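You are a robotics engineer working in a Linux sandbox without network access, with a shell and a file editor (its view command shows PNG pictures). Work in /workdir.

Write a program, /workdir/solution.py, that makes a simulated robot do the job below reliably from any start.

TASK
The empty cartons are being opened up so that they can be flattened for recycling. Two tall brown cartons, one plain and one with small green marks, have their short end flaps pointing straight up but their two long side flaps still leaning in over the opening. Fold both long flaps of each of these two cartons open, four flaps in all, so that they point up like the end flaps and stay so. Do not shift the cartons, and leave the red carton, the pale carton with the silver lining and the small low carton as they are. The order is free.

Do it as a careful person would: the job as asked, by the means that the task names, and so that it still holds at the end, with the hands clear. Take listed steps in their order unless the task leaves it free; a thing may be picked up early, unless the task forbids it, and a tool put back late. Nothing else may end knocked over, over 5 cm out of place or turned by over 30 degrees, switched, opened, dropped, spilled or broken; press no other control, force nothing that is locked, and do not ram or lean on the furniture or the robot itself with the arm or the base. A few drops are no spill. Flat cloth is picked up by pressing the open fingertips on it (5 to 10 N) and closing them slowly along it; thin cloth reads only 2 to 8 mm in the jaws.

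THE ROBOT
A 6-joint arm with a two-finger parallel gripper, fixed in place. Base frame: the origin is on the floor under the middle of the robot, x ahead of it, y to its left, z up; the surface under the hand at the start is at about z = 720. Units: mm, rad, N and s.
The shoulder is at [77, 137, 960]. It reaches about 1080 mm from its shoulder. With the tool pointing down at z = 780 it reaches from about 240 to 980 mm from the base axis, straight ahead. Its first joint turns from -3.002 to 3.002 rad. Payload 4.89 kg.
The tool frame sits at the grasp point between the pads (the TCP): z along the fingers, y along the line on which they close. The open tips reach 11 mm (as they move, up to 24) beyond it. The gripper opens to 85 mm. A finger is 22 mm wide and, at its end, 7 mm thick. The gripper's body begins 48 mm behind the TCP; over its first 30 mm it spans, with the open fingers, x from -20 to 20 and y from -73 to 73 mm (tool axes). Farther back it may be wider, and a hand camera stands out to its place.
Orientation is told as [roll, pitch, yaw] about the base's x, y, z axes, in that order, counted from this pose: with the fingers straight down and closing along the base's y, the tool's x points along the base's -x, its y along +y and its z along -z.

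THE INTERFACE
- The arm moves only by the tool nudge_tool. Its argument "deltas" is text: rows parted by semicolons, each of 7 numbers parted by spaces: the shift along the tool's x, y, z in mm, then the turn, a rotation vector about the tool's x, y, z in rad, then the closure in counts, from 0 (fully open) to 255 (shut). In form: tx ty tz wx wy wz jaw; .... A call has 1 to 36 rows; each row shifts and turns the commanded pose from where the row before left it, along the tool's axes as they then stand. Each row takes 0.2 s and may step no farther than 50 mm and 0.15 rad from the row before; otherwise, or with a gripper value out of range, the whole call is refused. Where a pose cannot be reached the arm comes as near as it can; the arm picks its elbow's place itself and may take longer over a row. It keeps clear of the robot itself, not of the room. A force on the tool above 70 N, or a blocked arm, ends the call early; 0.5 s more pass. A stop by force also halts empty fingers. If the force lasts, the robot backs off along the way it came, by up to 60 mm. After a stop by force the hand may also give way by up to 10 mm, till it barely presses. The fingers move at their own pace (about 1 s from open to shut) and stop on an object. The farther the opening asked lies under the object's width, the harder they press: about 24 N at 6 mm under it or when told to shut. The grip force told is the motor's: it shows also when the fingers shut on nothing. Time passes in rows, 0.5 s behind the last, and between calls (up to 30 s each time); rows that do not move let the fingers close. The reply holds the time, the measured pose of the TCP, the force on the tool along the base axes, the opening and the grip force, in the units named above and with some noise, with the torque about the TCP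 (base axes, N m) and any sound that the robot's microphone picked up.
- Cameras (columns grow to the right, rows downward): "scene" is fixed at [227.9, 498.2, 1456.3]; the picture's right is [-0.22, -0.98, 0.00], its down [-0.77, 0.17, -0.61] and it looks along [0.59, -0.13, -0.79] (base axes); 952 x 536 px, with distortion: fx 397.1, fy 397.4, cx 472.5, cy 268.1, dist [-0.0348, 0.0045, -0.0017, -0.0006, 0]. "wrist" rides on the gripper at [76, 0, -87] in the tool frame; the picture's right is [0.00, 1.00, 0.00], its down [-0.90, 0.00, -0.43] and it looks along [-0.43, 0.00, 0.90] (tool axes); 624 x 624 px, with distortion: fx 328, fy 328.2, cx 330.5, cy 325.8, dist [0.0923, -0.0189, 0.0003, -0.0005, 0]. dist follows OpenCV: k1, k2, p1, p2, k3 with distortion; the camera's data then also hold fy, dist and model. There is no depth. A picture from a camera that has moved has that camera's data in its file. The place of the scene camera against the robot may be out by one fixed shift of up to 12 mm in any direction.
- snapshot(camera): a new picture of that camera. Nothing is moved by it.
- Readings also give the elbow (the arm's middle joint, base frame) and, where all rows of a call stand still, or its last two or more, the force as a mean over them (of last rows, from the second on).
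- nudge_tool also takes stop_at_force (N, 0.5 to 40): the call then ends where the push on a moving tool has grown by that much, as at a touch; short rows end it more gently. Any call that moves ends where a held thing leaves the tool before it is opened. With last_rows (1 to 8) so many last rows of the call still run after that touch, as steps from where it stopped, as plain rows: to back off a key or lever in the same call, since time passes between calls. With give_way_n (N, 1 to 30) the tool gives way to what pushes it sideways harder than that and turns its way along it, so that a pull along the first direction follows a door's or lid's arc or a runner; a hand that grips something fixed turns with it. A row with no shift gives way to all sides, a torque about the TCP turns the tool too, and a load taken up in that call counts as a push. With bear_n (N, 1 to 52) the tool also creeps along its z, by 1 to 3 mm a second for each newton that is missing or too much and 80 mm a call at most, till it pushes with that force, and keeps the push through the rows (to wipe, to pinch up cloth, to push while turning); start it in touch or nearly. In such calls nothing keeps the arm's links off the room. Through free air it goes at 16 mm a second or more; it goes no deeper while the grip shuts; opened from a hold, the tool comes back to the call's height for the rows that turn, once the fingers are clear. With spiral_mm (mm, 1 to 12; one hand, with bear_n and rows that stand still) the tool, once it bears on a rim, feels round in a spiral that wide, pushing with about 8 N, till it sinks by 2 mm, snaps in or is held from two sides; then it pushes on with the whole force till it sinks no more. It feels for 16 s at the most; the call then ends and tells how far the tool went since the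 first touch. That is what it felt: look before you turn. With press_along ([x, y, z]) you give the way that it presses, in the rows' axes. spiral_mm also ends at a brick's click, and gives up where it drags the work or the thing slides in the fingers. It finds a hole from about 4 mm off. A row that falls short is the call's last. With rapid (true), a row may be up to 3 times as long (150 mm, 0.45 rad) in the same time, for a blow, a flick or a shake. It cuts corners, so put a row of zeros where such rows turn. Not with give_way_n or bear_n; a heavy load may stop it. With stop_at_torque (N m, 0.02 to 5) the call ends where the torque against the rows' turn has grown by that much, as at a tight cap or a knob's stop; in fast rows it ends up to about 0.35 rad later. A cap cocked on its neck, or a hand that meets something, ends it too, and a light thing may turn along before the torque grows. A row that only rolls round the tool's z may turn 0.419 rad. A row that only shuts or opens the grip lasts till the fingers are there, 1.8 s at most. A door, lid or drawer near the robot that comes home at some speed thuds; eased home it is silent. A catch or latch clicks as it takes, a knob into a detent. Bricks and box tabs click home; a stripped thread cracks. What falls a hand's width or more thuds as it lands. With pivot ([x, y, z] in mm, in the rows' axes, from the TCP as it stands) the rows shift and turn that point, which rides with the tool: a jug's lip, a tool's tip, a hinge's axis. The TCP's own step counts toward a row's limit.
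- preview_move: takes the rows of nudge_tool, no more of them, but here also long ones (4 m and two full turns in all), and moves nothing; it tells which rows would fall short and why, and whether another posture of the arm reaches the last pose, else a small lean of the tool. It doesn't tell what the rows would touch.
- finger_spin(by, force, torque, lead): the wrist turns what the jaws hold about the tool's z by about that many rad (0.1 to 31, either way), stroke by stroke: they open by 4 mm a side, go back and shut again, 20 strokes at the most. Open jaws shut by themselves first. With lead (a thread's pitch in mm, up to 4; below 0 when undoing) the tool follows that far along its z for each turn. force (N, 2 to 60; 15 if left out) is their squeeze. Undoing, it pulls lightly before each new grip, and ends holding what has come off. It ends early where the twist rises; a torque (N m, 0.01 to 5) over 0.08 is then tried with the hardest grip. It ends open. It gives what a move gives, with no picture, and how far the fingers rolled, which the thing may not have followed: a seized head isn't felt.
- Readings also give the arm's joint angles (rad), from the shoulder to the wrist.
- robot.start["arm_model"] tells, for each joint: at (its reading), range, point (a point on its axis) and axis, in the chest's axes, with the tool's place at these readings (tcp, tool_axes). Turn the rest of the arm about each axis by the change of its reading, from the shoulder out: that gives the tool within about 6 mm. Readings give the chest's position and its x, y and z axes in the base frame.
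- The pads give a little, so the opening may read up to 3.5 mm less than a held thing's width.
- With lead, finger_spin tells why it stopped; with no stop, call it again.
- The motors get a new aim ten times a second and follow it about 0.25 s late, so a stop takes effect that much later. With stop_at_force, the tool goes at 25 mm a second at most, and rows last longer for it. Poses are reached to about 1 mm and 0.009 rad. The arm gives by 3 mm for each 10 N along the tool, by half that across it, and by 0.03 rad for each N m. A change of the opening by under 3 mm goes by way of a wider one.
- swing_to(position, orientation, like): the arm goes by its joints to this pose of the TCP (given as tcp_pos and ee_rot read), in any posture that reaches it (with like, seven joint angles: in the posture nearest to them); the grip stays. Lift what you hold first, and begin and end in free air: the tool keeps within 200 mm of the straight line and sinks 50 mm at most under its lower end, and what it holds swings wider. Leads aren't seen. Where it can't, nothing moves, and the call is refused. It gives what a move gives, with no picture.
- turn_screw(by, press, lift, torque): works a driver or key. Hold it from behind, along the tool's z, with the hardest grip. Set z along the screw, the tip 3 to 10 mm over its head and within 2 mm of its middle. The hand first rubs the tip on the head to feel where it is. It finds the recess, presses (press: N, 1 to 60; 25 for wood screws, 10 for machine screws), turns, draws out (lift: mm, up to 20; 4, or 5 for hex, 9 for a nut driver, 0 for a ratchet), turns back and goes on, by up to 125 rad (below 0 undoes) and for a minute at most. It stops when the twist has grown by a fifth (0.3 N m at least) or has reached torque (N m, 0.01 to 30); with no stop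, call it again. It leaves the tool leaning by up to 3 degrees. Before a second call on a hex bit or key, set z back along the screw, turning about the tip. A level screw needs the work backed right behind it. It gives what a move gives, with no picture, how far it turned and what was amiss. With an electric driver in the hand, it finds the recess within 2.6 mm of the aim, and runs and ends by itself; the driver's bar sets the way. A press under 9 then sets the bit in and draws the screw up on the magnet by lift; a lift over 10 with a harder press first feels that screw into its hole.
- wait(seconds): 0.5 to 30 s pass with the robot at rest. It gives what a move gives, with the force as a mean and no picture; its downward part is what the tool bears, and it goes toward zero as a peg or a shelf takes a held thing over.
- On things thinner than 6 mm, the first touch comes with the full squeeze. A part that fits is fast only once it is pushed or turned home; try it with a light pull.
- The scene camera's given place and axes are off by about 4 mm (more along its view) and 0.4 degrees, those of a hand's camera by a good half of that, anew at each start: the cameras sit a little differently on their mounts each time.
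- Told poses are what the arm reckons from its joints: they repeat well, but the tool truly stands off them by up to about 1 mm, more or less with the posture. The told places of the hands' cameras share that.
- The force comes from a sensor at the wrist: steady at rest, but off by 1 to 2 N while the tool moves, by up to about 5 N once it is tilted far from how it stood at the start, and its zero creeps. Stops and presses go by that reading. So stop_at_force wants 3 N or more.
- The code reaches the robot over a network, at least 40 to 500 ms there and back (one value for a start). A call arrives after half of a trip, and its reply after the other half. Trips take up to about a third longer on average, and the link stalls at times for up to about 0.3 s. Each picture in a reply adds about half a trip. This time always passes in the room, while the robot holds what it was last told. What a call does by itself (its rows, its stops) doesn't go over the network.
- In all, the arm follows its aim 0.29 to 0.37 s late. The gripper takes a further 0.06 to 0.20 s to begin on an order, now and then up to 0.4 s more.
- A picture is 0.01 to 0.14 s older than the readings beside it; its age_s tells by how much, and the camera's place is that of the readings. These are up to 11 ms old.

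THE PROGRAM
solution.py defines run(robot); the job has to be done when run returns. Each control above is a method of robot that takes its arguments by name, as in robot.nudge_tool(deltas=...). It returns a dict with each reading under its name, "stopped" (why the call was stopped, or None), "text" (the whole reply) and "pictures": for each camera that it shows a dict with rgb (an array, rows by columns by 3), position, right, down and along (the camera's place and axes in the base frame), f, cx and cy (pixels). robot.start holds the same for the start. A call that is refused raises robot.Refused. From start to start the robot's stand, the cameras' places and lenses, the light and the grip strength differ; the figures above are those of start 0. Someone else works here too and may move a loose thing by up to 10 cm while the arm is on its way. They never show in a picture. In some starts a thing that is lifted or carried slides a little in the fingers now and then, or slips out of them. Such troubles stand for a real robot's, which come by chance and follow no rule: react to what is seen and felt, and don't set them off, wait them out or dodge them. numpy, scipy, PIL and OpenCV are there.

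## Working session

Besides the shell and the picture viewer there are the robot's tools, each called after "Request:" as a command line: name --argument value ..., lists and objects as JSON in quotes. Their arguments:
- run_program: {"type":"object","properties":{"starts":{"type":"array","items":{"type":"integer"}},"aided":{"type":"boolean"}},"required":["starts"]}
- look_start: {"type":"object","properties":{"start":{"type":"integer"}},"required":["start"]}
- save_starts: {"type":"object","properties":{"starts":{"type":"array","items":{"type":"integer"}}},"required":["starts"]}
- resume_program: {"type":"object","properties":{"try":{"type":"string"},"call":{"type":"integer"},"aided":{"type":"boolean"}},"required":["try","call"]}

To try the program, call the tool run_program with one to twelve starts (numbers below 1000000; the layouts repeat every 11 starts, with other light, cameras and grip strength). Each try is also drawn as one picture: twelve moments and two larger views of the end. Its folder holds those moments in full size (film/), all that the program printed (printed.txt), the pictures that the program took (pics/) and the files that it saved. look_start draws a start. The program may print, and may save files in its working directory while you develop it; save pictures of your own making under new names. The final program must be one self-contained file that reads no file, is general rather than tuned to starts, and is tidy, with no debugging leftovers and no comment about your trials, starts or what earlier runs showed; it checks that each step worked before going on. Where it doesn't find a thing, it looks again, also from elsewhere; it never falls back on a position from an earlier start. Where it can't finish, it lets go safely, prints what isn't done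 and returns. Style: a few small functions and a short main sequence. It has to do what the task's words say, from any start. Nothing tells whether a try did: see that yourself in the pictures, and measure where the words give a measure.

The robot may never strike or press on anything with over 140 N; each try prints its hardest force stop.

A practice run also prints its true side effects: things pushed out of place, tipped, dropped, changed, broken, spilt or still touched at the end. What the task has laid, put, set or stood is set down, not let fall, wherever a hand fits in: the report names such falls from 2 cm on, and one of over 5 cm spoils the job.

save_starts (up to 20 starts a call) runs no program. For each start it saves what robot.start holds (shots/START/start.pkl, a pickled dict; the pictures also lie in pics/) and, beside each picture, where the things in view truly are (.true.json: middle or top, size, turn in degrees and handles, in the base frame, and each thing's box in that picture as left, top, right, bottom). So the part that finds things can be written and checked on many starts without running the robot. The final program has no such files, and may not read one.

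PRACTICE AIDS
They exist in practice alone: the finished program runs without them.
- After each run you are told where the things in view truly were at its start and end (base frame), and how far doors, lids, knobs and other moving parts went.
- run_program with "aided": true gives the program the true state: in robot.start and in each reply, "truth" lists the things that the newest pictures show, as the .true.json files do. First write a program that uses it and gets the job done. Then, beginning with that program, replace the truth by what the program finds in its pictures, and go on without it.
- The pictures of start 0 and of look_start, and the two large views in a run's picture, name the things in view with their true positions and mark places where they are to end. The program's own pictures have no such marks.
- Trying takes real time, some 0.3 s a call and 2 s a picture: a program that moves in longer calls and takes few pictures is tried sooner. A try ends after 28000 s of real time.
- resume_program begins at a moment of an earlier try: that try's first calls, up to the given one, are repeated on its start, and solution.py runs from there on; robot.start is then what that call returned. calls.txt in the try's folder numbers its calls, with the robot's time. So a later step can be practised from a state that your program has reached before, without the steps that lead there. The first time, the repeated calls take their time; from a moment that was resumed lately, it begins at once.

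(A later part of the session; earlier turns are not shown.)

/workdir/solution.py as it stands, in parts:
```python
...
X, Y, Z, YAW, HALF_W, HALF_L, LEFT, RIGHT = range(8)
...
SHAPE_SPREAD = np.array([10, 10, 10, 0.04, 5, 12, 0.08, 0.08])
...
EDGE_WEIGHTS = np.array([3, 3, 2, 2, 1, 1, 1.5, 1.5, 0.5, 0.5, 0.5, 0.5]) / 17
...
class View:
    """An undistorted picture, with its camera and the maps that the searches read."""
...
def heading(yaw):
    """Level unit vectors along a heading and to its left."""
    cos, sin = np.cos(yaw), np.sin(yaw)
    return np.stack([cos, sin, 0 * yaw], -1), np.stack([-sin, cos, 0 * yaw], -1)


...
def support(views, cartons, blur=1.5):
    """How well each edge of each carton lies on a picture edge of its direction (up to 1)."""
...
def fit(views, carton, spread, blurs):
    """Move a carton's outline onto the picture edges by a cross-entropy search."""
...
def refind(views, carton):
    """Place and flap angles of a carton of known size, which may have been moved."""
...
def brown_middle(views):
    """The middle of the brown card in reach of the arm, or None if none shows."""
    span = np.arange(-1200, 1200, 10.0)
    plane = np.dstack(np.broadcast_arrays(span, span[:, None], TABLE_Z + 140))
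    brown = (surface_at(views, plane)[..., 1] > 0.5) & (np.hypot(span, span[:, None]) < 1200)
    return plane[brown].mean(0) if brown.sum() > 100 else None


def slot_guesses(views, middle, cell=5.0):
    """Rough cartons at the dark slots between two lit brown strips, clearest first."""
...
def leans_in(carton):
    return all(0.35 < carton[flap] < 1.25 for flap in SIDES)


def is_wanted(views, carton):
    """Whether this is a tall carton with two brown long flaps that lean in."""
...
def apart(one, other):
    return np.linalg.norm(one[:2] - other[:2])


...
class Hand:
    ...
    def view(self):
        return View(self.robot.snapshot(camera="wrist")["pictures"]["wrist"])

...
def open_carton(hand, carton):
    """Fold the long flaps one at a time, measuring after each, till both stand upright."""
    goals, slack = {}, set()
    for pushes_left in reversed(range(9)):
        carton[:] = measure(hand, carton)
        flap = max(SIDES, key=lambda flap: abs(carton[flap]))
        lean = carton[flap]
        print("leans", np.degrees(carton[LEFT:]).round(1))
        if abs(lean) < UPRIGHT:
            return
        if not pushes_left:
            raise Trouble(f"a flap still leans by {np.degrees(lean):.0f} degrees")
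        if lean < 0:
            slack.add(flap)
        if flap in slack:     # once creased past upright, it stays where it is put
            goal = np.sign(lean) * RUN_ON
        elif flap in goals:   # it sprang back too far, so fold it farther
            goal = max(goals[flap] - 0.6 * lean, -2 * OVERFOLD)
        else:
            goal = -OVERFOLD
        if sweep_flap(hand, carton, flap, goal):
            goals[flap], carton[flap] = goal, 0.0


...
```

```bash
cd /workdir && ls runs/005_start20 runs/005_start20/pics | head -80; cat runs/005_start20/calls.txt | cut -c1-150 | head -100; cat dev/tr.py
```

```text
runs/005_start20:
calls.txt
film
film.png
pics
printed.txt
solution.py

runs/005_start20/pics:
000_scene.json
000_scene.png
000_wrist.json
000_wrist.png
002_wrist.json
002_wrist.png
005_wrist.json
005_wrist.png
007_wrist.json
007_wrist.png
010_wrist.json
010_wrist.png
012_wrist.json
012_wrist.png
015_wrist.json
015_wrist.png
017_wrist.json
017_wrist.png
020_wrist.json
020_wrist.png
022_wrist.json
022_wrist.png
031_wrist.json
031_wrist.png
033_wrist.json
033_wrist.png
036_wrist.json
036_wrist.png
038_wrist.json
038_wrist.png
047_wrist.json
047_wrist.png
049_wrist.json
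049_wrist.png
052_wrist.json
052_wrist.png
055_wrist.json
055_wrist.png
057_wrist.json
057_wrist.png
060_wrist.json
060_wrist.png
062_wrist.json
062_wrist.png
071_wrist.json
071_wrist.png
073_wrist.json
073_wrist.png
076_wrist.json
076_wrist.png
078_wrist.json
078_wrist.png
086_wrist.json
086_wrist.png
089_wrist.json
089_wrist.png
091_wrist.json
091_wrist.png
093_wrist.json
093_wrist.png
096_wrist.json
096_wrist.png
098_wrist.json
098_wrist.png
100_wrist.json
100_wrist.png
102_wrist.json
102_wrist.png
105_wrist.json
105_wrist.png
1 3.0 s nudge_tool
2 3.3 s snapshot
3 5.8 s nudge_tool
4 6.0 s snapshot
5 8.4 s nudge_tool
6 8.7 s snapshot
7 11.0 s nudge_tool
8 11.3 s snapshot
9 13.7 s nudge_tool
10 14.0 s snapshot
11 23.7 s nudge_tool
12 24.0 s snapshot
13 26.2 s nudge_tool
14 26.5 s snapshot
15 28.7 s nudge_tool
16 29.1 s snapshot
17 32.6 s nudge_tool
18 33.0 s snapshot
19 38.0 s nudge_tool
20 43.9 s nudge_tool
21 47.7 s nudge_tool
22 50.7 s nudge_tool
23 52.8 s nudge_tool
24 53.1 s snapshot
25 55.3 s nudge_tool
26 55.6 s snapshot
27 57.8 s nudge_tool
28 58.1 s snapshot
29 61.7 s nudge_tool
30 61.9 s snapshot
31 67.1 s nudge_tool
32 72.9 s nudge_tool
33 76.7 s nudge_tool
34 79.6 s nudge_tool
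35 81.8 s nudge_tool
36 82.1 s snapshot
37 84.4 s nudge_tool
38 84.7 s snapshot
39 86.9 s nudge_tool
40 87.2 s snapshot
41 92.3 s nudge_tool
42 92.7 s snapshot
43 94.9 s nudge_tool
44 95.2 s snapshot
45 97.4 s nudge_tool
46 97.7 s snapshot
47 101.4 s nudge_tool
48 101.7 s snapshot
49 106.9 s nudge_tool
50 112.6 s nudge_tool
51 116.5 s nudge_tool
52 119.4 s nudge_tool
53 121.6 s nudge_tool
54 121.9 s snapshot
55 124.1 s nudge_tool
56 124.4 s snapshot
57 126.6 s nudge_tool
58 126.9 s snapshot
59 130.4 s nudge_tool
60 130.7 s snapshot
61 135.7 s nudge_tool
62 141.5 s nudge_tool
63 145.3 s nudge_tool
64 148.3 s nudge_tool
65 150.6 s nudge_tool
66 150.8 s snapshot
67 153.1 s nudge_tool
68 153.4 s snapshot
69 155.6 s nudge_tool
70 155.9 s snapshot
71 159.2 s nudge_tool
72 159.6 s snapshot
73 161.8 s nudge_tool
74 162.2 s snapshot
75 164.4 s nudge_tool
76 164.7 s snapshot
77 167.8 s nudge_tool
78 168.1 s snapshot
79 170.3 s nudge_tool
80 170.6 s snapshot
81 172.8 s nudge_tool
82 173.2 s snapshot
import pickle, numpy as np, cv2
UP=np.array([0,0,1.])
def T(truth,name):
    for t in truth:
        if t['name']==name: return t
def true_carton(truth,c):
    l=T(truth,c+' carton top left flap'); r=T(truth,c+' carton top right flap')
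    pl,pr=np.array(l['pivot']),np.array(r['pivot']); ctr=(pl+pr)/2
    d=pl-pr; yaw=np.arctan2(d[1],d[0])-np.pi/2
    return dict(x=ctr[0],y=ctr[1],z=ctr[2],yaw=yaw,w=np.linalg.norm(d)/2,l=107.4 if c=='plain' else 125,aL=l['now'],aR=r['now'])
def project(pic,P):
    q=(P-pic['position'])@np.c_[pic['right'],pic['down'],pic['along']]
    x,y=q[...,0]/q[...,2],q[...,1]/q[...,2]; k1,k2,p1,p2,_=pic['dist']; r2=x*x+y*y; s=1+k1*r2+k2*r2*r2
    return np.stack([pic['f']*(x*s+2*p1*x*y+p2*(r2+2*x*x))+pic['cx'],pic['fy']*(y*s+2*p2*x*y+p1*(r2+2*y*y))+pic['cy']],-1)
```

```bash
cd /workdir && diff dev/v2.py solution.py; python -c "
import pickle
log=pickle.load(open('runs/004_start1/log.pkl','rb'))
print([e['tag'] for e in log])"
```

```text
14a15
> TALL = 172.0                    # a tall carton's opening is higher than this over the table
46c47
<     return (warm > 0.55) & (red > 0.1 * warm) & (red < 0.55 * warm)
---
>     return (warm > 0.5) & (red > 0.1 * warm) & (red < 0.55 * warm)
154a156
>     grid = grid[np.hypot(grid[:, 0], grid[:, 1]) <= 120]
165c167,177
< def plainly_seen(views, carton):
---
> def in_place(view, carton):
>     """Whether a picture from just above shows the carton where it was measured."""
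>     grid = np.array(np.meshgrid(np.arange(-100, 101, 5), np.arange(-100, 101, 2))).reshape(2, -1).T
>     tries = np.tile(carton, (len(grid), 1))
>     tries[:, :3] += grid @ np.array(heading(carton[YAW]))
>     along, across = np.abs(grid[np.argmax(support([view], tries, 5) @ EDGE_WEIGHTS)])
>     return along < 45 and across < 7
> 
> 
> def is_tall_carton(views, carton):
>     """Whether the pictures bear the outline out, both long flaps included, and it stands tall."""
167c179
<     return edges @ EDGE_WEIGHTS > 0.35 and edges[:2].min() > 0.3
---
>     return edges @ EDGE_WEIGHTS > 0.3 and edges[:2].min() > 0.25 and carton[Z] > TABLE_Z + TALL
197c209
<     while best.max() > 0.35 and len(guesses) < 6:
---
>     while best.max() > 0.5 and len(guesses) < 6:
212,215c224,227
<     midlines = (edges[:2] + edges[2:4]) / 2
<     points = midlines[:, :1] + np.linspace(0, 1, 30)[:, None] * (midlines[:, 1:] - midlines[:, :1])
<     brown = surface_at(views, points)[..., 1].mean(1).min() > 0.7
<     return brown and leans_in(carton) and carton[Z] > TABLE_Z + 172 and plainly_seen(views, carton)
---
>     lines = np.linspace(edges[:2], edges[2:4], 5)[1:-1]
>     faces = np.linspace(lines[:, :, 0], lines[:, :, 1], 30).reshape(-1, 2, 3)
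>     brown = surface_at(views, faces)[..., 1].mean(0).min() > 0.65
>     return brown and leans_in(carton) and is_tall_carton(views, carton)
252c264
<         if plainly_seen(views, found):
---
>         if is_tall_carton(views, found):
331c343
<     if not in_place([hand.view()], carton):
---
>     if not in_place(hand.view(), carton):
342,350d353
< 
< 
< def in_place(views, carton):
<     """Whether a last picture from above still shows the long flaps where they were measured."""
<     shifts = np.arange(-100, 101, 2.0)
<     tries = np.tile(carton, (len(shifts), 1))
<     tries[:, :3] += shifts[:, None] * heading(carton[YAW])[1]
<     best = ranked(views, tries, 5)[0]
<     return apart(best, carton) < 7
['survey', 'survey', 'survey', 'survey', 'survey', 'green-marked before', 'green-marked before', 'green-marked before', 'green-marked hover', 'green-marked after', 'green-marked after', 'green-marked after', 'plain before', 'plain before', 'plain before', 'plain hover', 'plain after', 'plain after', 'plain after']
```

```bash
cd /workdir && cat runs/005_start20/pics/020_wrist.json; echo; cat > dev/t8.py <<'E'
import sys, glob, json; sys.path.insert(0,'.')
from solution import *
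from PIL import Image
def load(f):
    d=json.load(open(f)); d=d.get('camera',d) if isinstance(d.get('camera'),dict) else d
    d['rgb']=np.array(Image.open(f[:-5]+'.png').convert('RGB')); 
    if 'f' not in d: d['f']=d['fx']
    return d
grid = np.array(np.meshgrid(np.arange(-100, 101, 5), np.arange(-100, 101, 2))).reshape(2, -1).T
def sc(view,carton):
    tries = np.tile(carton, (len(grid), 1)); tries[:, :3] += grid @ np.array(heading(carton[YAW]))
    return support([view], tries, 5) @ EDGE_WEIGHTS
zone=(np.abs(grid[:,0])<45)&(np.abs(grid[:,1])<7)
rng=np.random.default_rng(1)
for run in ['005_start20','005_start21','005_start22']:
    pics=[load(f) for f in sorted(glob.glob(f'runs/{run}/pics/*_wrist.json'))][1:]
    views=[View(p) for p in pics]
    sv=views[:5]; cartons=[]
    middle=brown_middle([View(load(f'runs/{run}/pics/000_scene.json'))])
    for guess in slot_guesses(sv, middle):
        near = sorted(sv, key=lambda view: abs((view.eye - guess[:3]) @ heading(guess[YAW])[1]))[:3]
        c = fit(near, guess, SHAPE_SPREAD, (5, 3, 1.5))
        if is_wanted(near, c) and all(apart(c, o) > 130 for o in cartons): cartons.append(c)
    i=5
    while i+3<len(views):
        tri=views[i:i+3]
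        k=int(np.argmin([np.linalg.norm(tri[1].eye[:2]+180*heading(c[YAW])[0][:2]-c[:2]) for c in cartons]))
        c=refind(tri,cartons[k])
        if leans_in(c): c=fit(tri,c,SHAPE_SPREAD/2,(3,1.5))
        cartons[k]=c; i+=3
        if pics[i]['position'][2]<tri[1].eye[2]-30:
            s=sc(views[i],c); out=[]
            for t in range(30):
                a=rng.uniform(0,6.28); r=rng.uniform(20,100); d=r*np.array([np.cos(a),np.sin(a)])
                if abs(d[0])<60 and abs(d[1])<12: continue
                cc=c.copy(); cc[:3]+=d@np.array(heading(c[YAW])); s2=sc(views[i],cc); out.append((round(s2[zone].max()/s2.max(),2),d.round()))
            out.sort(key=lambda o:-o[0])
            print(run,k,np.degrees(c[6:]).round(),grid[s.argmax()],s.max().round(2),(s[zone].max()/s.max()).round(2),(s[np.abs(grid[:,1])>=7].max()/s.max()).round(2),out[:3])
            i+=1
E
python dev/t8.py
```

```text
{"position": [624.5, 229.3, 1221.0], "right": [-0.4981, 0.8672, 0.0037], "down": [0.6099, 0.3474, 0.7123], "along": [0.6164, 0.357, -0.7019], "f": 328.0, "cx": 330.5, "cy": 325.8, "fy": 328.2, "dist": [0.0923, -0.0189, 0.0003, -0.0005, 0], "model": "radial", "age_s": 0.051}
005_start20 0 [48. 47.] [0 0] 0.32 1.0 0.55 [(np.float64(0.67), array([-80.,  -5.])), (np.float64(0.6), array([-96.,  -7.])), (np.float64(0.56), array([35., 39.]))]
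005_start20 0 [-4. 47.] [ 5 -2] 0.29 1.0 0.48 [(np.float64(0.48), array([34., 47.])), (np.float64(0.46), array([-38.,  38.])), (np.float64(0.44), array([-10., -29.]))]
005_start20 1 [47. 47.] [-5  0] 0.28 1.0 0.71 [(np.float64(0.91), array([-83.,  -3.])), (np.float64(0.71), array([-9., 44.])), (np.float64(0.69), array([20., 48.]))]
005_start20 1 [-7. 47.] [-30  -2] 0.23 1.0 0.75 [(np.float64(0.45), array([23., 59.])), (np.float64(0.43), array([34., 50.])), (np.float64(0.42), array([-68., -12.]))]
005_start21 0 [47. 46.] [-30   0] 0.29 1.0 0.68 [(np.float64(0.67), array([28., 42.])), (np.float64(0.67), array([11., 52.])), (np.float64(0.66), array([-3., 41.]))]
005_start21 0 [-5. 46.] [-25   0] 0.27 1.0 0.64 [(np.float64(1.0), array([-62.,   2.])), (np.float64(0.73), array([-63.,   8.])), (np.float64(0.62), array([ 30., -81.]))]
005_start21 1 [48. 47.] [5 0] 0.33 1.0 0.56 [(np.float64(0.56), array([30., 47.])), (np.float64(0.54), array([14., 46.])), (np.float64(0.54), array([-6., 42.]))]
005_start21 1 [-1. 47.] [0 0] 0.34 1.0 0.5 [(np.float64(0.52), array([-27., -14.])), (np.float64(0.51), array([ 23., -30.])), (np.float64(0.51), array([ 14., -39.]))]
005_start22 0 [48. 47.] [0 0] 0.39 1.0 0.52 [(np.float64(0.53), array([35., 41.])), (np.float64(0.49), array([ -9., -45.])), (np.float64(0.47), array([-64.,  39.]))]
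005_start22 0 [-7. 47.] [0 0] 0.38 1.0 0.47 [(np.float64(0.51), array([-63., -10.])), (np.float64(0.47), array([ 20., -42.])), (np.float64(0.47), array([-14., -35.]))]
005_start22 0 [-0. -8.] [0 2] 0.26 1.0 0.76 [(np.float64(0.54), array([ 62., -27.])), (np.float64(0.38), array([-44., -24.])), (np.float64(0.37), array([  2., -33.]))]
005_start22 0 [-1. 29.] [0 0] 0.37 1.0 0.42 [(np.float64(0.44), array([ 30., -14.])), (np.float64(0.37), array([13., 23.])), (np.float64(0.35), array([-38.,  18.]))]
005_start22 0 [ -0. -32.] [0 0] 0.26 1.0 0.51 [(np.float64(0.51), array([ 15., -32.])), (np.float64(0.49), array([ 17., -35.])), (np.float64(0.48), array([ 18., -12.]))]
005_start22 0 [ 0. 48.] [0 0] 0.38 1.0 0.44 [(np.float64(0.58), array([61.,  2.])), (np.float64(0.44), array([-10., -29.])), (np.float64(0.43), array([  4., -28.]))]
005_start22 0 [  1. -39.] [0 0] 0.23 1.0 0.45 [(np.float64(0.45), array([ 28., -34.])), (np.float64(0.4), array([-3., 35.])), (np.float64(0.39), array([-14.,  26.]))]
005_start22 0 [ 2. 43.] [0 0] 0.35 1.0 0.47 [(np.float64(0.6), array([61., -6.])), (np.float64(0.54), array([71.,  5.])), (np.float64(0.5), array([ 11., -29.]))]
005_start22 1 [47. 47.] [15  0] 0.34 1.0 0.67 [(np.float64(0.76), array([68., -0.])), (np.float64(0.68), array([49., 43.])), (np.float64(0.68), array([ 5., 52.]))]
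005_start22 1 [-8. 47.] [-30   0] 0.31 1.0 0.65 [(np.float64(0.63), array([ 45., -85.])), (np.float64(0.49), array([  0., -33.])), (np.float64(0.45), array([ 28., -36.]))]
005_start22 1 [-1. -8.] [-5 -6] 0.26 1.0 0.95 [(np.float64(0.94), array([-48., -14.])), (np.float64(0.6), array([ 71., -22.])), (np.float64(0.55), array([ 24., -93.]))]
005_start22 1 [-2. 28.] [10  0] 0.3 1.0 0.51 [(np.float64(0.76), array([-95.,  -2.])), (np.float64(0.52), array([-40., -85.])), (np.float64(0.46), array([-13., -21.]))]
005_start22 1 [ -1. -31.] [0 0] 0.19 1.0 0.8 [(np.float64(0.79), array([ 31., -35.])), (np.float64(0.78), array([  9., -35.])), (np.float64(0.78), array([ 19., -21.]))]
005_start22 1 [-0. 45.] [-30   0] 0.3 1.0 0.73 [(np.float64(0.54), array([-13.,  45.])), (np.float64(0.54), array([-29.,  39.])), (np.float64(0.53), array([-6., 50.]))]
005_start22 1 [ -1. -39.] [0 0] 0.19 1.0 0.74 [(np.float64(0.74), array([-73.,   2.])), (np.float64(0.73), array([-68., -40.])), (np.float64(0.7), array([-76., -40.]))]
005_start22 1 [ 1. 44.] [-30   0] 0.3 1.0 0.78 [(np.float64(1.0), array([-70.,  -4.])), (np.float64(0.55), array([ -9., -35.])), (np.float64(0.53), array([-52.,  42.]))]
005_start22 1 [  1. -40.] [0 0] 0.19 1.0 0.73 [(np.float64(0.75), array([-28., -37.])), (np.float64(0.74), array([  9., -34.])), (np.float64(0.61), array([-84., -38.]))]
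005_start22 1 [ 1. 27.] [15  0] 0.31 1.0 0.55 [(np.float64(0.97), array([-69.,  -7.])), (np.float64(0.87), array([61.,  3.])), (np.float64(0.73), array([68.,  6.]))]
005_start22 1 [  1. -28.] [0 0] 0.2 1.0 0.64 [(np.float64(0.64), array([-16., -29.])), (np.float64(0.64), array([ 20., -18.])), (np.float64(0.63), array([-15., -29.]))]
005_start22 1 [ 2. 43.] [-30   0] 0.3 1.0 0.79 [(np.float64(0.56), array([69., -9.])), (np.float64(0.55), array([ 34., -30.])), (np.float64(0.53), array([-59.,  46.]))]
005_start22 1 [  2. -40.] [0 0] 0.19 1.0 0.73 [(np.float64(0.73), array([ 18., -45.])), (np.float64(0.58), array([-18., -14.])), (np.float64(0.58), array([-99.,   4.]))]
005_start22 1 [ 3. 45.] [-30   0] 0.29 1.0 0.75 [(np.float64(0.64), array([-96.,  -8.])), (np.float64(0.48), array([ 13., -33.])), (np.float64(0.48), array([27., 48.]))]
005_start22 1 [  3. -40.] [0 0] 0.19 1.0 0.73 [(np.float64(0.78), array([61., -2.])), (np.float64(0.72), array([ 26., -39.])), (np.float64(0.71), array([ 26., -39.]))]
005_start22 1 [ 4. 44.] [-30   0] 0.29 1.0 0.75 [(np.float64(0.9), array([-82.,  -6.])), (np.float64(0.75), array([-11., -97.])), (np.float64(0.49), array([-11., -28.]))]
005_start22 0 [  1. -40.] [0 0] 0.23 1.0 0.48 [(np.float64(0.68), array([-79.,  -4.])), (np.float64(0.45), array([-18.,  30.])), (np.float64(0.45), array([36., 28.]))]
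005_start22 0 [ 1. 27.] [0 0] 0.37 1.0 0.39 [(np.float64(0.83), array([-61.,   2.])), (np.float64(0.54), array([-92.,  -3.])), (np.float64(0.4), array([-38., -16.]))]
005_start22 0 [  2. -28.] [0 0] 0.25 1.0 0.54 [(np.float64(0.56), array([ 28., -26.])), (np.float64(0.55), array([-29., -27.])), (np.float64(0.55), array([ 31., -25.]))]
005_start22 0 [ 3. 42.] [0 0] 0.37 1.0 0.46 [(np.float64(0.58), array([-95.,   3.])), (np.float64(0.47), array([ -3., -26.])), (np.float64(0.46), array([-20., -32.]))]
005_start22 0 [  3. -40.] [0 0] 0.23 1.0 0.44 [(np.float64(0.68), array([-67.,  -6.])), (np.float64(0.56), array([-98.,  -5.])), (np.float64(0.46), array([72.,  6.]))]
005_start22 0 [ 3. 42.] [0 0] 0.38 1.0 0.47 [(np.float64(0.46), array([ 25., -33.])), (np.float64(0.46), array([ 21., -30.])), (np.float64(0.46), array([  1., -30.]))]
005_start22 0 [  3. -40.] [0 0] 0.23 1.0 0.45 [(np.float64(0.44), array([ 16., -43.])), (np.float64(0.43), array([-37., -32.])), (np.float64(0.42), array([-44., -41.]))]
005_start22 0 [ 4. 42.] [0 0] 0.38 1.0 0.46 [(np.float64(0.47), array([ 24., -33.])), (np.float64(0.45), array([  8., -30.])), (np.float64(0.44), array([ 43., -37.]))]
```

```bash
cd /workdir && python - <<'E'
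s=open('solution.py').read()
old=s[s.index('    grid = np.array(np.meshgrid(np.arange(-100, 101, 5)'):s.index('def is_tall_carton')]
new='''    shifts = np.array(np.meshgrid(np.arange(-100, 101, 5), np.arange(-100, 101, 2))).reshape(2, -1).T
    tries = np.tile(carton, (len(shifts), 1))
    tries[:, :3] += shifts @ np.array(heading(carton[YAW]))
    scores = support([view], tries, 5) @ EDGE_WEIGHTS
    harmless = (np.abs(shifts) < (45, 7)).all(1)   # along the flaps, and across them
    return scores[harmless].max() > 0.92 * scores.max()


'''
s=s.replace(old,new)
s=s.replace('''        print("leans", np.degrees(carton[LEFT:]).round(1))\n''','')
open('solution.py','w').write(s)
E
python -m pyflakes solution.py 2>/dev/null; awk 'length>112{print FILENAME": "FNR": "length}' solution.py; cp solution.py dev/v3.py
```

```text
solution.py: 203: 113
```

Request:
run_program --starts '[109,112,118,120,125,137]'

```text
start 109: the program ran to its end; ended at 168 s after 82 calls; force stops 0; side effects: none; picture: runs/010_start109/film.png
truly, at the start (base frame, mm): plain carton top left flap middle [786.0, 438.0, 937.0], turned to 45.0 degrees (shut 90.0, open 0.0); plain carton top right flap middle [833.0, 353.0, 937.0], turned to 45.0 degrees (shut 90.0, open 0.0); green-marked carton top left flap middle [535.0, 682.0, 949.0], turned to 45.0 degrees (shut 90.0, open 0.0); green-marked carton top right flap middle [603.0, 606.0, 949.0], turned to 45.0 degrees (shut 90.0, open 0.0); plain carton top front flap middle [716.0, 344.0, 945.0], turned to 1.5 degrees (shut 90.0, open 0.0); foil-lined carton top front flap middle [593.0, 445.0, 906.0], turned to -35.0 degrees (shut 90.0, open 0.0)
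truly, at the end (base frame, mm): plain carton top left flap middle [774.0, 459.0, 948.0], turned to 3.6 degrees (shut 90.0, open 0.0); plain carton top right flap middle [847.0, 328.0, 948.0], turned to -4.1 degrees (shut 90.0, open 0.0); green-marked carton top left flap middle [516.0, 704.0, 960.0], turned to -1.7 degrees (shut 90.0, open 0.0); green-marked carton top right flap middle [620.0, 587.0, 960.0], turned to 2.6 degrees (shut 90.0, open 0.0); plain carton top front flap middle [716.0, 344.0, 945.0], turned to 1.2 degrees (shut 90.0, open 0.0); small carton top left flap middle [877.0, 254.0, 889.0], turned to -12.0 degrees (shut 90.0, open 0.0); plain carton top back flap middle [908.0, 450.0, 944.0], turned to -8.1 degrees (shut 90.0, open 0.0); small carton top front flap middle [900.0, 151.0, 875.0], turned to 48.0 degrees (shut 90.0, open 0.0); small carton top back flap middle [980.0, 273.0, 873.0], turned to 52.0 degrees (shut 90.0, open 0.0); foil-lined carton top right flap middle [719.0, 504.0, 897.0], turned to 61.1 degrees (shut 90.0, open 0.0); plain carton side panel middle [846.0, 330.0, 817.0], turned to -0.0 degrees (shut 0.0, open 88.0); plain carton middle [715.0, 343.0, 817.0], turned -61.0 degrees; foil-lined carton top front flap middle [593.0, 445.0, 906.0], turned to -35.0 degrees (shut 90.0, open 0.0); small carton top right flap middle [1008.0, 169.0, 887.0], turned to -20.0 degrees (shut 90.0, open 0.0); small carton far side panel middle [882.0, 250.0, 789.0], turned to 0.0 degrees (shut 0.0, open 88.0); plain carton far side panel middle [773.0, 461.0, 817.0], turned to 0.0 degrees (shut 0.0, open 88.0)
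truly, parts that move: plain carton top left flap turns from 90 (shut) to 0 (open) degrees: 45 at the start, -21 to 45 on the way, 3.6 at the end; plain carton top right flap turns from 90 (shut) to 0 (open) degrees: 45 at the start, -23 to 45.1 on the way, -4.1 at the end; green-marked carton top left flap turns from 90 (shut) to 0 (open) degrees: 45 at the start, -21.1 to 45.1 on the way, -1.7 at the end; green-marked carton top right flap turns from 90 (shut) to 0 (open) degrees: 45 at the start, -21.9 to 45 on the way, 2.6 at the end; plain carton top front flap turns from 90 (shut) to 0 (open) degrees: 1.5 at the start, 1.2 to 1.5 on the way, 1.2 at the end; foil-lined carton top front flap turns from 90 (shut) to 0 (open) degrees: -35 at the start, -35 to -35 on the way, -35 at the end; green-marked carton top front flap turns from 90 (shut) to 0 (open) degrees: -1 at the start, -1 to -1 on the way, -1 at the end; red carton top front flap turns from 90 (shut) to 0 (open) degrees: -52.1 at the start, -52.1 to -52.1 on the way, -52.1 at the end
All four long flaps stand upright.

start 112: the program ran to its end; ended at 156 s after 82 calls; force stops 0; side effects: none; picture: runs/010_start112/film.png
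truly, at the start (base frame, mm): plain carton top left flap middle [751.0, 473.0, 937.0], turned to 45.0 degrees (shut 90.0, open 0.0); plain carton top right flap middle [798.0, 388.0, 937.0], turned to 45.0 degrees (shut 90.0, open 0.0); green-marked carton top left flap middle [500.0, 718.0, 949.0], turned to 45.0 degrees (shut 90.0, open 0.0); green-marked carton top right flap middle [567.0, 641.0, 949.0], turned to 45.0 degrees (shut 90.0, open 0.0); plain carton top front flap middle [681.0, 379.0, 945.0], turned to 1.5 degrees (shut 90.0, open 0.0); small carton top front flap middle [865.0, 186.0, 875.0], turned to 48.0 degrees (shut 90.0, open 0.0)
truly, at the end (base frame, mm): plain carton top left flap middle [739.0, 495.0, 948.0], turned to 1.3 degrees (shut 90.0, open 0.0); plain carton top right flap middle [811.0, 365.0, 948.0], turned to -1.5 degrees (shut 90.0, open 0.0); green-marked carton top left flap middle [482.0, 738.0, 960.0], turned to -0.3 degrees (shut 90.0, open 0.0); green-marked carton top right flap middle [586.0, 620.0, 960.0], turned to -1.3 degrees (shut 90.0, open 0.0); green-marked carton top front flap middle [440.0, 596.0, 956.0], turned to -1.0 degrees (shut 90.0, open 0.0); foil-lined carton top front flap middle [558.0, 480.0, 906.0], turned to -35.0 degrees (shut 90.0, open 0.0); teal mailing bag middle [730.0, 767.0, 1169.0]; foil-lined carton top left flap middle [628.0, 602.0, 903.0], turned to 50.0 degrees (shut 90.0, open 0.0); green-marked carton top back flap middle [628.0, 763.0, 956.0], turned to -1.0 degrees (shut 90.0, open 0.0); foil-lined carton top right flap middle [684.0, 539.0, 897.0], turned to 61.1 degrees (shut 90.0, open 0.0); plain carton top front flap middle [681.0, 379.0, 945.0], turned to 1.1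 degrees (shut 90.0, open 0.0); red carton top right flap middle [402.0, 753.0, 925.0], turned to 50.2 degrees (shut 90.0, open 0.0); foil-lined carton top back flap middle [746.0, 648.0, 912.0], turned to -9.0 degrees (shut 90.0, open 0.0); green-marked carton side panel middle [586.0, 621.0, 822.0], turned to -0.0 degrees (shut 0.0, open 88.0); green-marked carton middle [440.0, 597.0, 822.0], turned -48.0 degrees; foil-lined carton middle [573.0, 493.0, 801.0], turned -48.0 degrees
truly, parts that move: plain carton top left flap turns from 90 (shut) to 0 (open) degrees: 45 at the start, -23 to 45 on the way, 1.3 at the end; plain carton top right flap turns from 90 (shut) to 0 (open) degrees: 45 at the start, -21 to 45.1 on the way, -1.5 at the end; green-marked carton top left flap turns from 90 (shut) to 0 (open) degrees: 45 at the start, -23.8 to 45 on the way, -0.3 at the end; green-marked carton top right flap turns from 90 (shut) to 0 (open) degrees: 45 at the start, -20.9 to 45.1 on the way, -1.3 at the end; plain carton top front flap turns from 90 (shut) to 0 (open) degrees: 1.5 at the start, 1.1 to 1.5 on the way, 1.1 at the end; small carton top front flap turns from 90 (shut) to 0 (open) degrees: 48 at the start, 48 to 48 on the way, 48 at the end; foil-lined carton top front flap turns from 90 (shut) to 0 (open) degrees: -35 at the start, -35 to -35 on the way, -35 at the end; green-marked carton top front flap turns from 90 (shut) to 0 (open) degrees: -1 at the start, -1 to -1 on the way, -1 at the end
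All four long flaps stand upright.

start 118: the program ran to its end; ended at 239 s after 106 calls; force stops 0; side effects: none; picture: runs/010_start118/film.png
truly, at the start (base frame, mm): plain carton top left flap middle [751.0, 473.0, 937.0], turned to 45.0 degrees (shut 90.0, open 0.0); plain carton top right flap middle [798.0, 388.0, 937.0], turned to 45.0 degrees (shut 90.0, open 0.0); green-marked carton top left flap middle [500.0, 718.0, 949.0], turned to 45.0 degrees (shut 90.0, open 0.0); green-marked carton top right flap middle [567.0, 641.0, 949.0], turned to 45.0 degrees (shut 90.0, open 0.0); green-marked carton top front flap middle [440.0, 596.0, 956.0], turned to -1.0 degrees (shut 90.0, open 0.0); foil-lined carton top front flap middle [558.0, 480.0, 906.0], turned to -35.0 degrees (shut 90.0, open 0.0); red carton top front flap middle [243.0, 667.0, 920.0], turned to -52.1 degrees (shut 90.0, open 0.0); plain carton top front flap middle [681.0, 379.0, 945.0], turned to 1.5 degrees (shut 90.0, open 0.0); green-marked carton middle [440.0, 597.0, 822.0], turned -48.0 degrees; red carton top right flap middle [402.0, 753.0, 925.0], turned to 50.2 degrees (shut 90.0, open 0.0); foil-lined carton middle [573.0, 493.0, 801.0], turned -48.0 degrees
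truly, at the end (base frame, mm): plain carton top left flap middle [740.0, 493.0, 948.0], turned to 4.7 degrees (shut 90.0, open 0.0); plain carton top right flap middle [811.0, 365.0, 948.0], turned to -1.4 degrees (shut 90.0, open 0.0); green-marked carton top left flap middle [484.0, 735.0, 960.0], turned to 5.0 degrees (shut 90.0, open 0.0); green-marked carton top right flap middle [586.0, 620.0, 960.0], turned to -1.3 degrees (shut 90.0, open 0.0); plain carton top front flap middle [681.0, 379.0, 945.0], turned to 1.2 degrees (shut 90.0, open 0.0); small carton top left flap middle [841.0, 289.0, 889.0], turned to -12.0 degrees (shut 90.0, open 0.0); plain carton top back flap middle [873.0, 485.0, 944.0], turned to -8.2 degrees (shut 90.0, open 0.0); small carton top front flap middle [865.0, 186.0, 875.0], turned to 48.0 degrees (shut 90.0, open 0.0); small carton top back flap middle [944.0, 308.0, 873.0], turned to 52.0 degrees (shut 90.0, open 0.0); plain carton side panel middle [810.0, 365.0, 817.0], turned to -0.0 degrees (shut 0.0, open 88.0); foil-lined carton top right flap middle [684.0, 539.0, 897.0], turned to 61.1 degrees (shut 90.0, open 0.0); plain carton middle [680.0, 379.0, 817.0], turned -61.0 degrees; foil-lined carton top front flap middle [558.0, 480.0, 906.0], turned to -35.0 degrees (shut 90.0, open 0.0); small carton top right flap middle [973.0, 204.0, 887.0], turned to -20.0 degrees (shut 90.0, open 0.0); small carton far side panel middle [847.0, 285.0, 789.0], turned to 0.0 degrees (shut 0.0, open 88.0); plain carton far side panel middle [738.0, 496.0, 817.0], turned to 0.0 degrees (shut 0.0, open 88.0)
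truly, parts that move: plain carton top left flap turns from 90 (shut) to 0 (open) degrees: 45 at the start, -20.7 to 45 on the way, 4.7 at the end; plain carton top right flap turns from 90 (shut) to 0 (open) degrees: 45 at the start, -24 to 45.1 on the way, -1.4 at the end; green-marked carton top left flap turns from 90 (shut) to 0 (open) degrees: 45 at the start, -20.6 to 45 on the way, 5 at the end; green-marked carton top right flap turns from 90 (shut) to 0 (open) degrees: 45 at the start, -24.4 to 45.1 on the way, -1.3 at the end; green-marked carton top front flap turns from 90 (shut) to 0 (open) degrees: -1 at the start, -1 to -1 on the way, -1 at the end; foil-lined carton top front flap turns from 90 (shut) to 0 (open) degrees: -35 at the start, -35 to -35 on the way, -35 at the end; red carton top front flap turns from 90 (shut) to 0 (open) degrees: -52.1 at the start, -52.1 to -52.1 on the way, -52.1 at the end; plain carton top front flap turns from 90 (shut) to 0 (open) degrees: 1.5 at the start, 1.1 to 1.5 on the way, 1.2 at the end
All four long flaps stand upright.

start 120: the program ran to its end; ended at 210 s after 94 calls; force stops 0; side effects: none; picture: runs/010_start120/film.png
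truly, at the start (base frame, mm): plain carton top left flap middle [786.0, 438.0, 937.0], turned to 45.0 degrees (shut 90.0, open 0.0); plain carton top right flap middle [833.0, 353.0, 937.0], turned to 45.0 degrees (shut 90.0, open 0.0); green-marked carton top left flap middle [536.0, 682.0, 949.0], turned to 45.0 degrees (shut 90.0, open 0.0); green-marked carton top right flap middle [603.0, 606.0, 949.0], turned to 45.0 degrees (shut 90.0, open 0.0); red carton top front flap middle [278.0, 632.0, 920.0], turned to -52.1 degrees (shut 90.0, open 0.0)
truly, at the end (base frame, mm): plain carton top left flap middle [772.0, 463.0, 948.0], turned to -3.9 degrees (shut 90.0, open 0.0); plain carton top right flap middle [846.0, 329.0, 948.0], turned to -1.5 degrees (shut 90.0, open 0.0); green-marked carton top left flap middle [519.0, 701.0, 960.0], turned to 3.5 degrees (shut 90.0, open 0.0); green-marked carton top right flap middle [622.0, 584.0, 960.0], turned to -2.8 degrees (shut 90.0, open 0.0); plain carton top front flap middle [716.0, 344.0, 945.0], turned to 1.1 degrees (shut 90.0, open 0.0); small carton top left flap middle [877.0, 254.0, 889.0], turned to -12.0 degrees (shut 90.0, open 0.0); plain carton top back flap middle [908.0, 450.0, 944.0], turned to -8.2 degrees (shut 90.0, open 0.0); small carton top front flap middle [900.0, 150.0, 875.0], turned to 48.0 degrees (shut 90.0, open 0.0); small carton top back flap middle [980.0, 273.0, 873.0], turned to 52.0 degrees (shut 90.0, open 0.0); foil-lined carton top right flap middle [719.0, 503.0, 897.0], turned to 61.1 degrees (shut 90.0, open 0.0); plain carton side panel middle [846.0, 330.0, 817.0], turned to -0.0 degrees (shut 0.0, open 88.0); plain carton middle [716.0, 343.0, 817.0], turned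 -61.0 degrees; foil-lined carton top front flap middle [593.0, 444.0, 906.0], turned to -35.0 degrees (shut 90.0, open 0.0); small carton top right flap middle [1008.0, 168.0, 887.0], turned to -20.0 degrees (shut 90.0, open 0.0); small carton far side panel middle [883.0, 250.0, 789.0], turned to 0.0 degrees (shut 0.0, open 88.0); plain carton far side panel middle [774.0, 460.0, 817.0], turned to 0.0 degrees (shut 0.0, open 88.0)
truly, parts that move: plain carton top left flap turns from 90 (shut) to 0 (open) degrees: 45 at the start, -22.4 to 45 on the way, -3.9 at the end; plain carton top right flap turns from 90 (shut) to 0 (open) degrees: 45 at the start, -25.1 to 45.1 on the way, -1.5 at the end; green-marked carton top left flap turns from 90 (shut) to 0 (open) degrees: 45 at the start, -17.4 to 45.2 on the way, 3.5 at the end; green-marked carton top right flap turns from 90 (shut) to 0 (open) degrees: 45 at the start, -25.7 to 45 on the way, -2.8 at the end; red carton top front flap turns from 90 (shut) to 0 (open) degrees: -52.1 at the start, -52.1 to -52.1 on the way, -52.1 at the end; plain carton top front flap turns from 90 (shut) to 0 (open) degrees: 1.5 at the start, 1.1 to 1.5 on the way, 1.1 at the end; green-marked carton top front flap turns from 90 (shut) to 0 (open) degrees: -1 at the start, -1 to -1 on the way, -1 at the end; red carton top right flap turns from 90 (shut) to 0 (open) degrees: 50.2 at the start, 50.2 to 50.2 on the way, 50.2 at the end
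All four long flaps stand upright.

start 125: the program ran to its end; ended at 179 s after 82 calls; force stops 0; side effects: none; picture: runs/010_start125/film.png
truly, at the start (base frame, mm): plain carton top left flap middle [786.0, 438.0, 937.0], turned to 45.0 degrees (shut 90.0, open 0.0); plain carton top right flap middle [833.0, 353.0, 937.0], turned to 45.0 degrees (shut 90.0, open 0.0); green-marked carton top left flap middle [535.0, 682.0, 949.0], turned to 45.0 degrees (shut 90.0, open 0.0); green-marked carton top right flap middle [603.0, 606.0, 949.0], turned to 45.0 degrees (shut 90.0, open 0.0); plain carton top front flap middle [716.0, 344.0, 945.0], turned to 1.5 degrees (shut 90.0, open 0.0)
truly, at the end (base frame, mm): plain carton top left flap middle [773.0, 462.0, 948.0], turned to -1.9 degrees (shut 90.0, open 0.0); plain carton top right flap middle [847.0, 328.0, 948.0], turned to -3.9 degrees (shut 90.0, open 0.0); green-marked carton top left flap middle [516.0, 704.0, 960.0], turned to -2.9 degrees (shut 90.0, open 0.0); green-marked carton top right flap middle [622.0, 585.0, 960.0], turned to -2.5 degrees (shut 90.0, open 0.0); green-marked carton top front flap middle [475.0, 561.0, 956.0], turned to -1.0 degrees (shut 90.0, open 0.0); foil-lined carton top front flap middle [593.0, 445.0, 906.0], turned to -35.0 degrees (shut 90.0, open 0.0); teal mailing bag middle [765.0, 732.0, 1169.0]; foil-lined carton top left flap middle [663.0, 567.0, 903.0], turned to 50.0 degrees (shut 90.0, open 0.0); green-marked carton top back flap middle [663.0, 728.0, 956.0], turned to -1.0 degrees (shut 90.0, open 0.0); foil-lined carton top right flap middle [719.0, 504.0, 897.0], turned to 61.1 degrees (shut 90.0, open 0.0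); plain carton top front flap middle [716.0, 344.0, 945.0], turned to 1.2 degrees (shut 90.0, open 0.0); red carton top right flap middle [437.0, 718.0, 925.0], turned to 50.2 degrees (shut 90.0, open 0.0); foil-lined carton top back flap middle [781.0, 613.0, 912.0], turned to -9.0 degrees (shut 90.0, open 0.0); green-marked carton side panel middle [621.0, 586.0, 822.0], turned to -0.0 degrees (shut 0.0, open 88.0); green-marked carton middle [475.0, 562.0, 822.0], turned -48.0 degrees; foil-lined carton middle [608.0, 458.0, 801.0], turned -48.0 degrees
truly, parts that move: plain carton top left flap turns from 90 (shut) to 0 (open) degrees: 45 at the start, -24.7 to 45 on the way, -1.9 at the end; plain carton top right flap turns from 90 (shut) to 0 (open) degrees: 45 at the start, -22.8 to 45.1 on the way, -3.9 at the end; green-marked carton top left flap turns from 90 (shut) to 0 (open) degrees: 45 at the start, -26.2 to 45 on the way, -2.9 at the end; green-marked carton top right flap turns from 90 (shut) to 0 (open) degrees: 45 at the start, -21.5 to 45.1 on the way, -2.5 at the end; plain carton top front flap turns from 90 (shut) to 0 (open) degrees: 1.5 at the start, 1.1 to 1.5 on the way, 1.2 at the end; green-marked carton top front flap turns from 90 (shut) to 0 (open) degrees: -1 at the start, -1 to -1 on the way, -1 at the end; foil-lined carton top front flap turns from 90 (shut) to 0 (open) degrees: -35 at the start, -35 to -35 on the way, -35 at the end; red carton top front flap turns from 90 (shut) to 0 (open) degrees: -52.1 at the start, -52.1 to -52.1 on the way, -52.1 at the end
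All four long flaps stand upright.

start 137: the program ran to its end; ended at 165 s after 82 calls; force stops 0; side effects: none; picture: runs/010_start137/film.png
truly, at the start (base frame, mm): plain carton top left flap middle [751.0, 473.0, 937.0], turned to 45.0 degrees (shut 90.0, open 0.0); plain carton top right flap middle [798.0, 389.0, 937.0], turned to 45.0 degrees (shut 90.0, open 0.0); green-marked carton top left flap middle [500.0, 718.0, 949.0], turned to 45.0 degrees (shut 90.0, open 0.0); green-marked carton top right flap middle [567.0, 642.0, 949.0], turned to 45.0 degrees (shut 90.0, open 0.0)
truly, at the end (base frame, mm): plain carton top left flap middle [738.0, 496.0, 948.0], turned to 0.6 degrees (shut 90.0, open 0.0); plain carton top right flap middle [810.0, 366.0, 948.0], turned to -0.1 degrees (shut 90.0, open 0.0); green-marked carton top left flap middle [483.0, 737.0, 960.0], turned to 1.5 degrees (shut 90.0, open 0.0); green-marked carton top right flap middle [586.0, 621.0, 960.0], turned to -0.9 degrees (shut 90.0, open 0.0); plain carton top front flap middle [681.0, 379.0, 945.0], turned to 1.1 degrees (shut 90.0, open 0.0); small carton top left flap middle [841.0, 289.0, 889.0], turned to -12.0 degrees (shut 90.0, open 0.0); plain carton top back flap middle [873.0, 486.0, 944.0], turned to -8.1 degrees (shut 90.0, open 0.0); small carton top front flap middle [865.0, 186.0, 875.0], turned to 48.0 degrees (shut 90.0, open 0.0); small carton top back flap middle [944.0, 308.0, 873.0], turned to 52.0 degrees (shut 90.0, open 0.0); foil-lined carton top right flap middle [684.0, 539.0, 897.0], turned to 61.1 degrees (shut 90.0, open 0.0); plain carton side panel middle [810.0, 366.0, 817.0], turned to -0.0 degrees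 (shut 0.0, open 88.0); plain carton middle [680.0, 379.0, 817.0], turned -61.0 degrees; foil-lined carton top front flap middle [557.0, 480.0, 906.0], turned to -35.0 degrees (shut 90.0, open 0.0); small carton top right flap middle [973.0, 204.0, 887.0], turned to -20.0 degrees (shut 90.0, open 0.0); small carton far side panel middle [847.0, 285.0, 789.0], turned to 0.0 degrees (shut 0.0, open 88.0); plain carton far side panel middle [738.0, 496.0, 817.0], turned to 0.0 degrees (shut 0.0, open 88.0)
truly, parts that move: plain carton top left flap turns from 90 (shut) to 0 (open) degrees: 45 at the start, -22.8 to 45 on the way, 0.6 at the end; plain carton top right flap turns from 90 (shut) to 0 (open) degrees: 45 at the start, -20 to 45.1 on the way, -0.1 at the end; green-marked carton top left flap turns from 90 (shut) to 0 (open) degrees: 45 at the start, -22.8 to 45 on the way, 1.5 at the end; green-marked carton top right flap turns from 90 (shut) to 0 (open) degrees: 45 at the start, -20.6 to 45.1 on the way, -0.9 at the end; plain carton top front flap turns from 90 (shut) to 0 (open) degrees: 1.5 at the start, 1.1 to 1.5 on the way, 1.1 at the end; foil-lined carton top front flap turns from 90 (shut) to 0 (open) degrees: -35 at the start, -35 to -35 on the way, -35 at the end; green-marked carton top front flap turns from 90 (shut) to 0 (open) degrees: -1 at the start, -1 to -1 on the way, -1 at the end; red carton top front flap turns from 90 (shut) to 0 (open) degrees: -52.1 at the start, -52.1 to -52.1 on the way, -52.1 at the end
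All four long flaps stand upright.
```

```bash
cd /workdir && for s in 118 120; do awk '{printf "%s:%s ", $1, substr($4,1,1)}' runs/010_start$s/calls.txt; echo; python - <<E
import glob,json
for f in sorted(glob.glob('runs/010_start$s/pics/*wrist.json')):
    print(f[-14:-11], [round(x) for x in json.load(open(f))['position']], end='; ')
print()
E
done
```

```text
1:n 2:s 3:n 4:s 5:n 6:s 7:n 8:s 9:n 10:s 11:n 12:s 13:n 14:s 15:n 16:s 17:n 18:s 19:n 20:n 21:n 22:n 23:n 24:s 25:n 26:s 27:n 28:s 29:n 30:s 31:n 32:n 33:n 34:n 35:n 36:s 37:n 38:s 39:n 40:s 41:n 42:s 43:n 44:n 45:n 46:n 47:n 48:s 49:n 50:s 51:n 52:s 53:n 54:s 55:n 56:s 57:n 58:s 59:n 60:s 61:n 62:n 63:n 64:n 65:n 66:s 67:n 68:s 69:n 70:s 71:n 72:s 73:n 74:n 75:n 76:n 77:n 78:s 79:n 80:s 81:n 82:s 83:n 84:s 85:n 86:s 87:n 88:s 89:n 90:s 91:n 92:s 93:n 94:s 95:n 96:s 97:n 98:n 99:n 100:n 101:n 102:s 103:n 104:s 105:n 106:s 
000 [255, 383, 1250]; 002 [565, 163, 1380]; 005 [517, 283, 1380]; 007 [442, 388, 1380]; 010 [346, 476, 1380]; 012 [234, 540, 1380]; 015 [341, 625, 1229]; 017 [399, 557, 1229]; 020 [459, 489, 1229]; 022 [464, 615, 1137]; 031 [340, 623, 1229]; 034 [400, 558, 1229]; 036 [459, 490, 1229]; 039 [464, 616, 1138]; 048 [339, 626, 1229]; 050 [398, 560, 1229]; 053 [457, 492, 1228]; 056 [538, 535, 1137]; 064 [339, 627, 1229]; 066 [399, 558, 1228]; 069 [460, 492, 1230]; 071 [576, 419, 1218]; 074 [620, 340, 1219]; 076 [664, 262, 1218]; 079 [695, 382, 1124]; 087 [575, 422, 1220]; 089 [620, 341, 1220]; 091 [663, 263, 1219]; 094 [694, 386, 1124]; 101 [575, 422, 1220]; 104 [619, 343, 1219]; 106 [662, 265, 1219]; 109 [340, 624, 1229]; 111 [400, 557, 1230]; 113 [460, 489, 1228]; 115 [577, 423, 1219]; 118 [621, 344, 1220]; 120 [664, 265, 1218]; 122 [747, 293, 1124]; 130 [577, 422, 1218]; 132 [622, 345, 1219]; 134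 [665, 264, 1219]; 
1:n 2:s 3:n 4:s 5:n 6:s 7:n 8:s 9:n 10:s 11:n 12:s 13:n 14:s 15:n 16:s 17:n 18:s 19:n 20:n 21:n 22:n 23:n 24:s 25:n 26:s 27:n 28:s 29:n 30:s 31:n 32:n 33:n 34:n 35:n 36:s 37:n 38:s 39:n 40:s 41:n 42:s 43:n 44:s 45:n 46:s 47:n 48:s 49:n 50:n 51:n 52:n 53:n 54:s 55:n 56:s 57:n 58:s 59:n 60:s 61:n 62:n 63:n 64:n 65:n 66:s 67:n 68:s 69:n 70:s 71:n 72:s 73:n 74:n 75:n 76:n 77:n 78:s 79:n 80:s 81:n 82:s 83:n 84:s 85:n 86:s 87:n 88:s 89:n 90:s 91:n 92:s 93:n 94:s 
000 [28, 462, 1290]; 002 [447, 85, 1380]; 005 [417, 180, 1381]; 007 [368, 268, 1380]; 010 [301, 341, 1381]; 012 [219, 398, 1379]; 015 [376, 584, 1235]; 017 [436, 516, 1236]; 020 [494, 449, 1235]; 022 [502, 575, 1141]; 031 [376, 587, 1234]; 033 [435, 519, 1233]; 036 [496, 451, 1233]; 039 [502, 576, 1142]; 048 [376, 586, 1234]; 050 [436, 518, 1232]; 053 [496, 451, 1234]; 056 [610, 380, 1224]; 058 [654, 302, 1224]; 061 [698, 223, 1224]; 063 [732, 342, 1128]; 072 [611, 381, 1224]; 074 [656, 303, 1224]; 077 [700, 223, 1224]; 079 [730, 347, 1128]; 087 [610, 384, 1223]; 090 [655, 304, 1224]; 092 [698, 225, 1224]; 094 [713, 379, 1128]; 102 [612, 383, 1224]; 104 [654, 305, 1224]; 107 [697, 226, 1223]; 109 [374, 587, 1233]; 111 [435, 520, 1233]; 114 [493, 452, 1233]; 116 [611, 383, 1224]; 118 [654, 304, 1224]; 120 [698, 224, 1224]; 
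```

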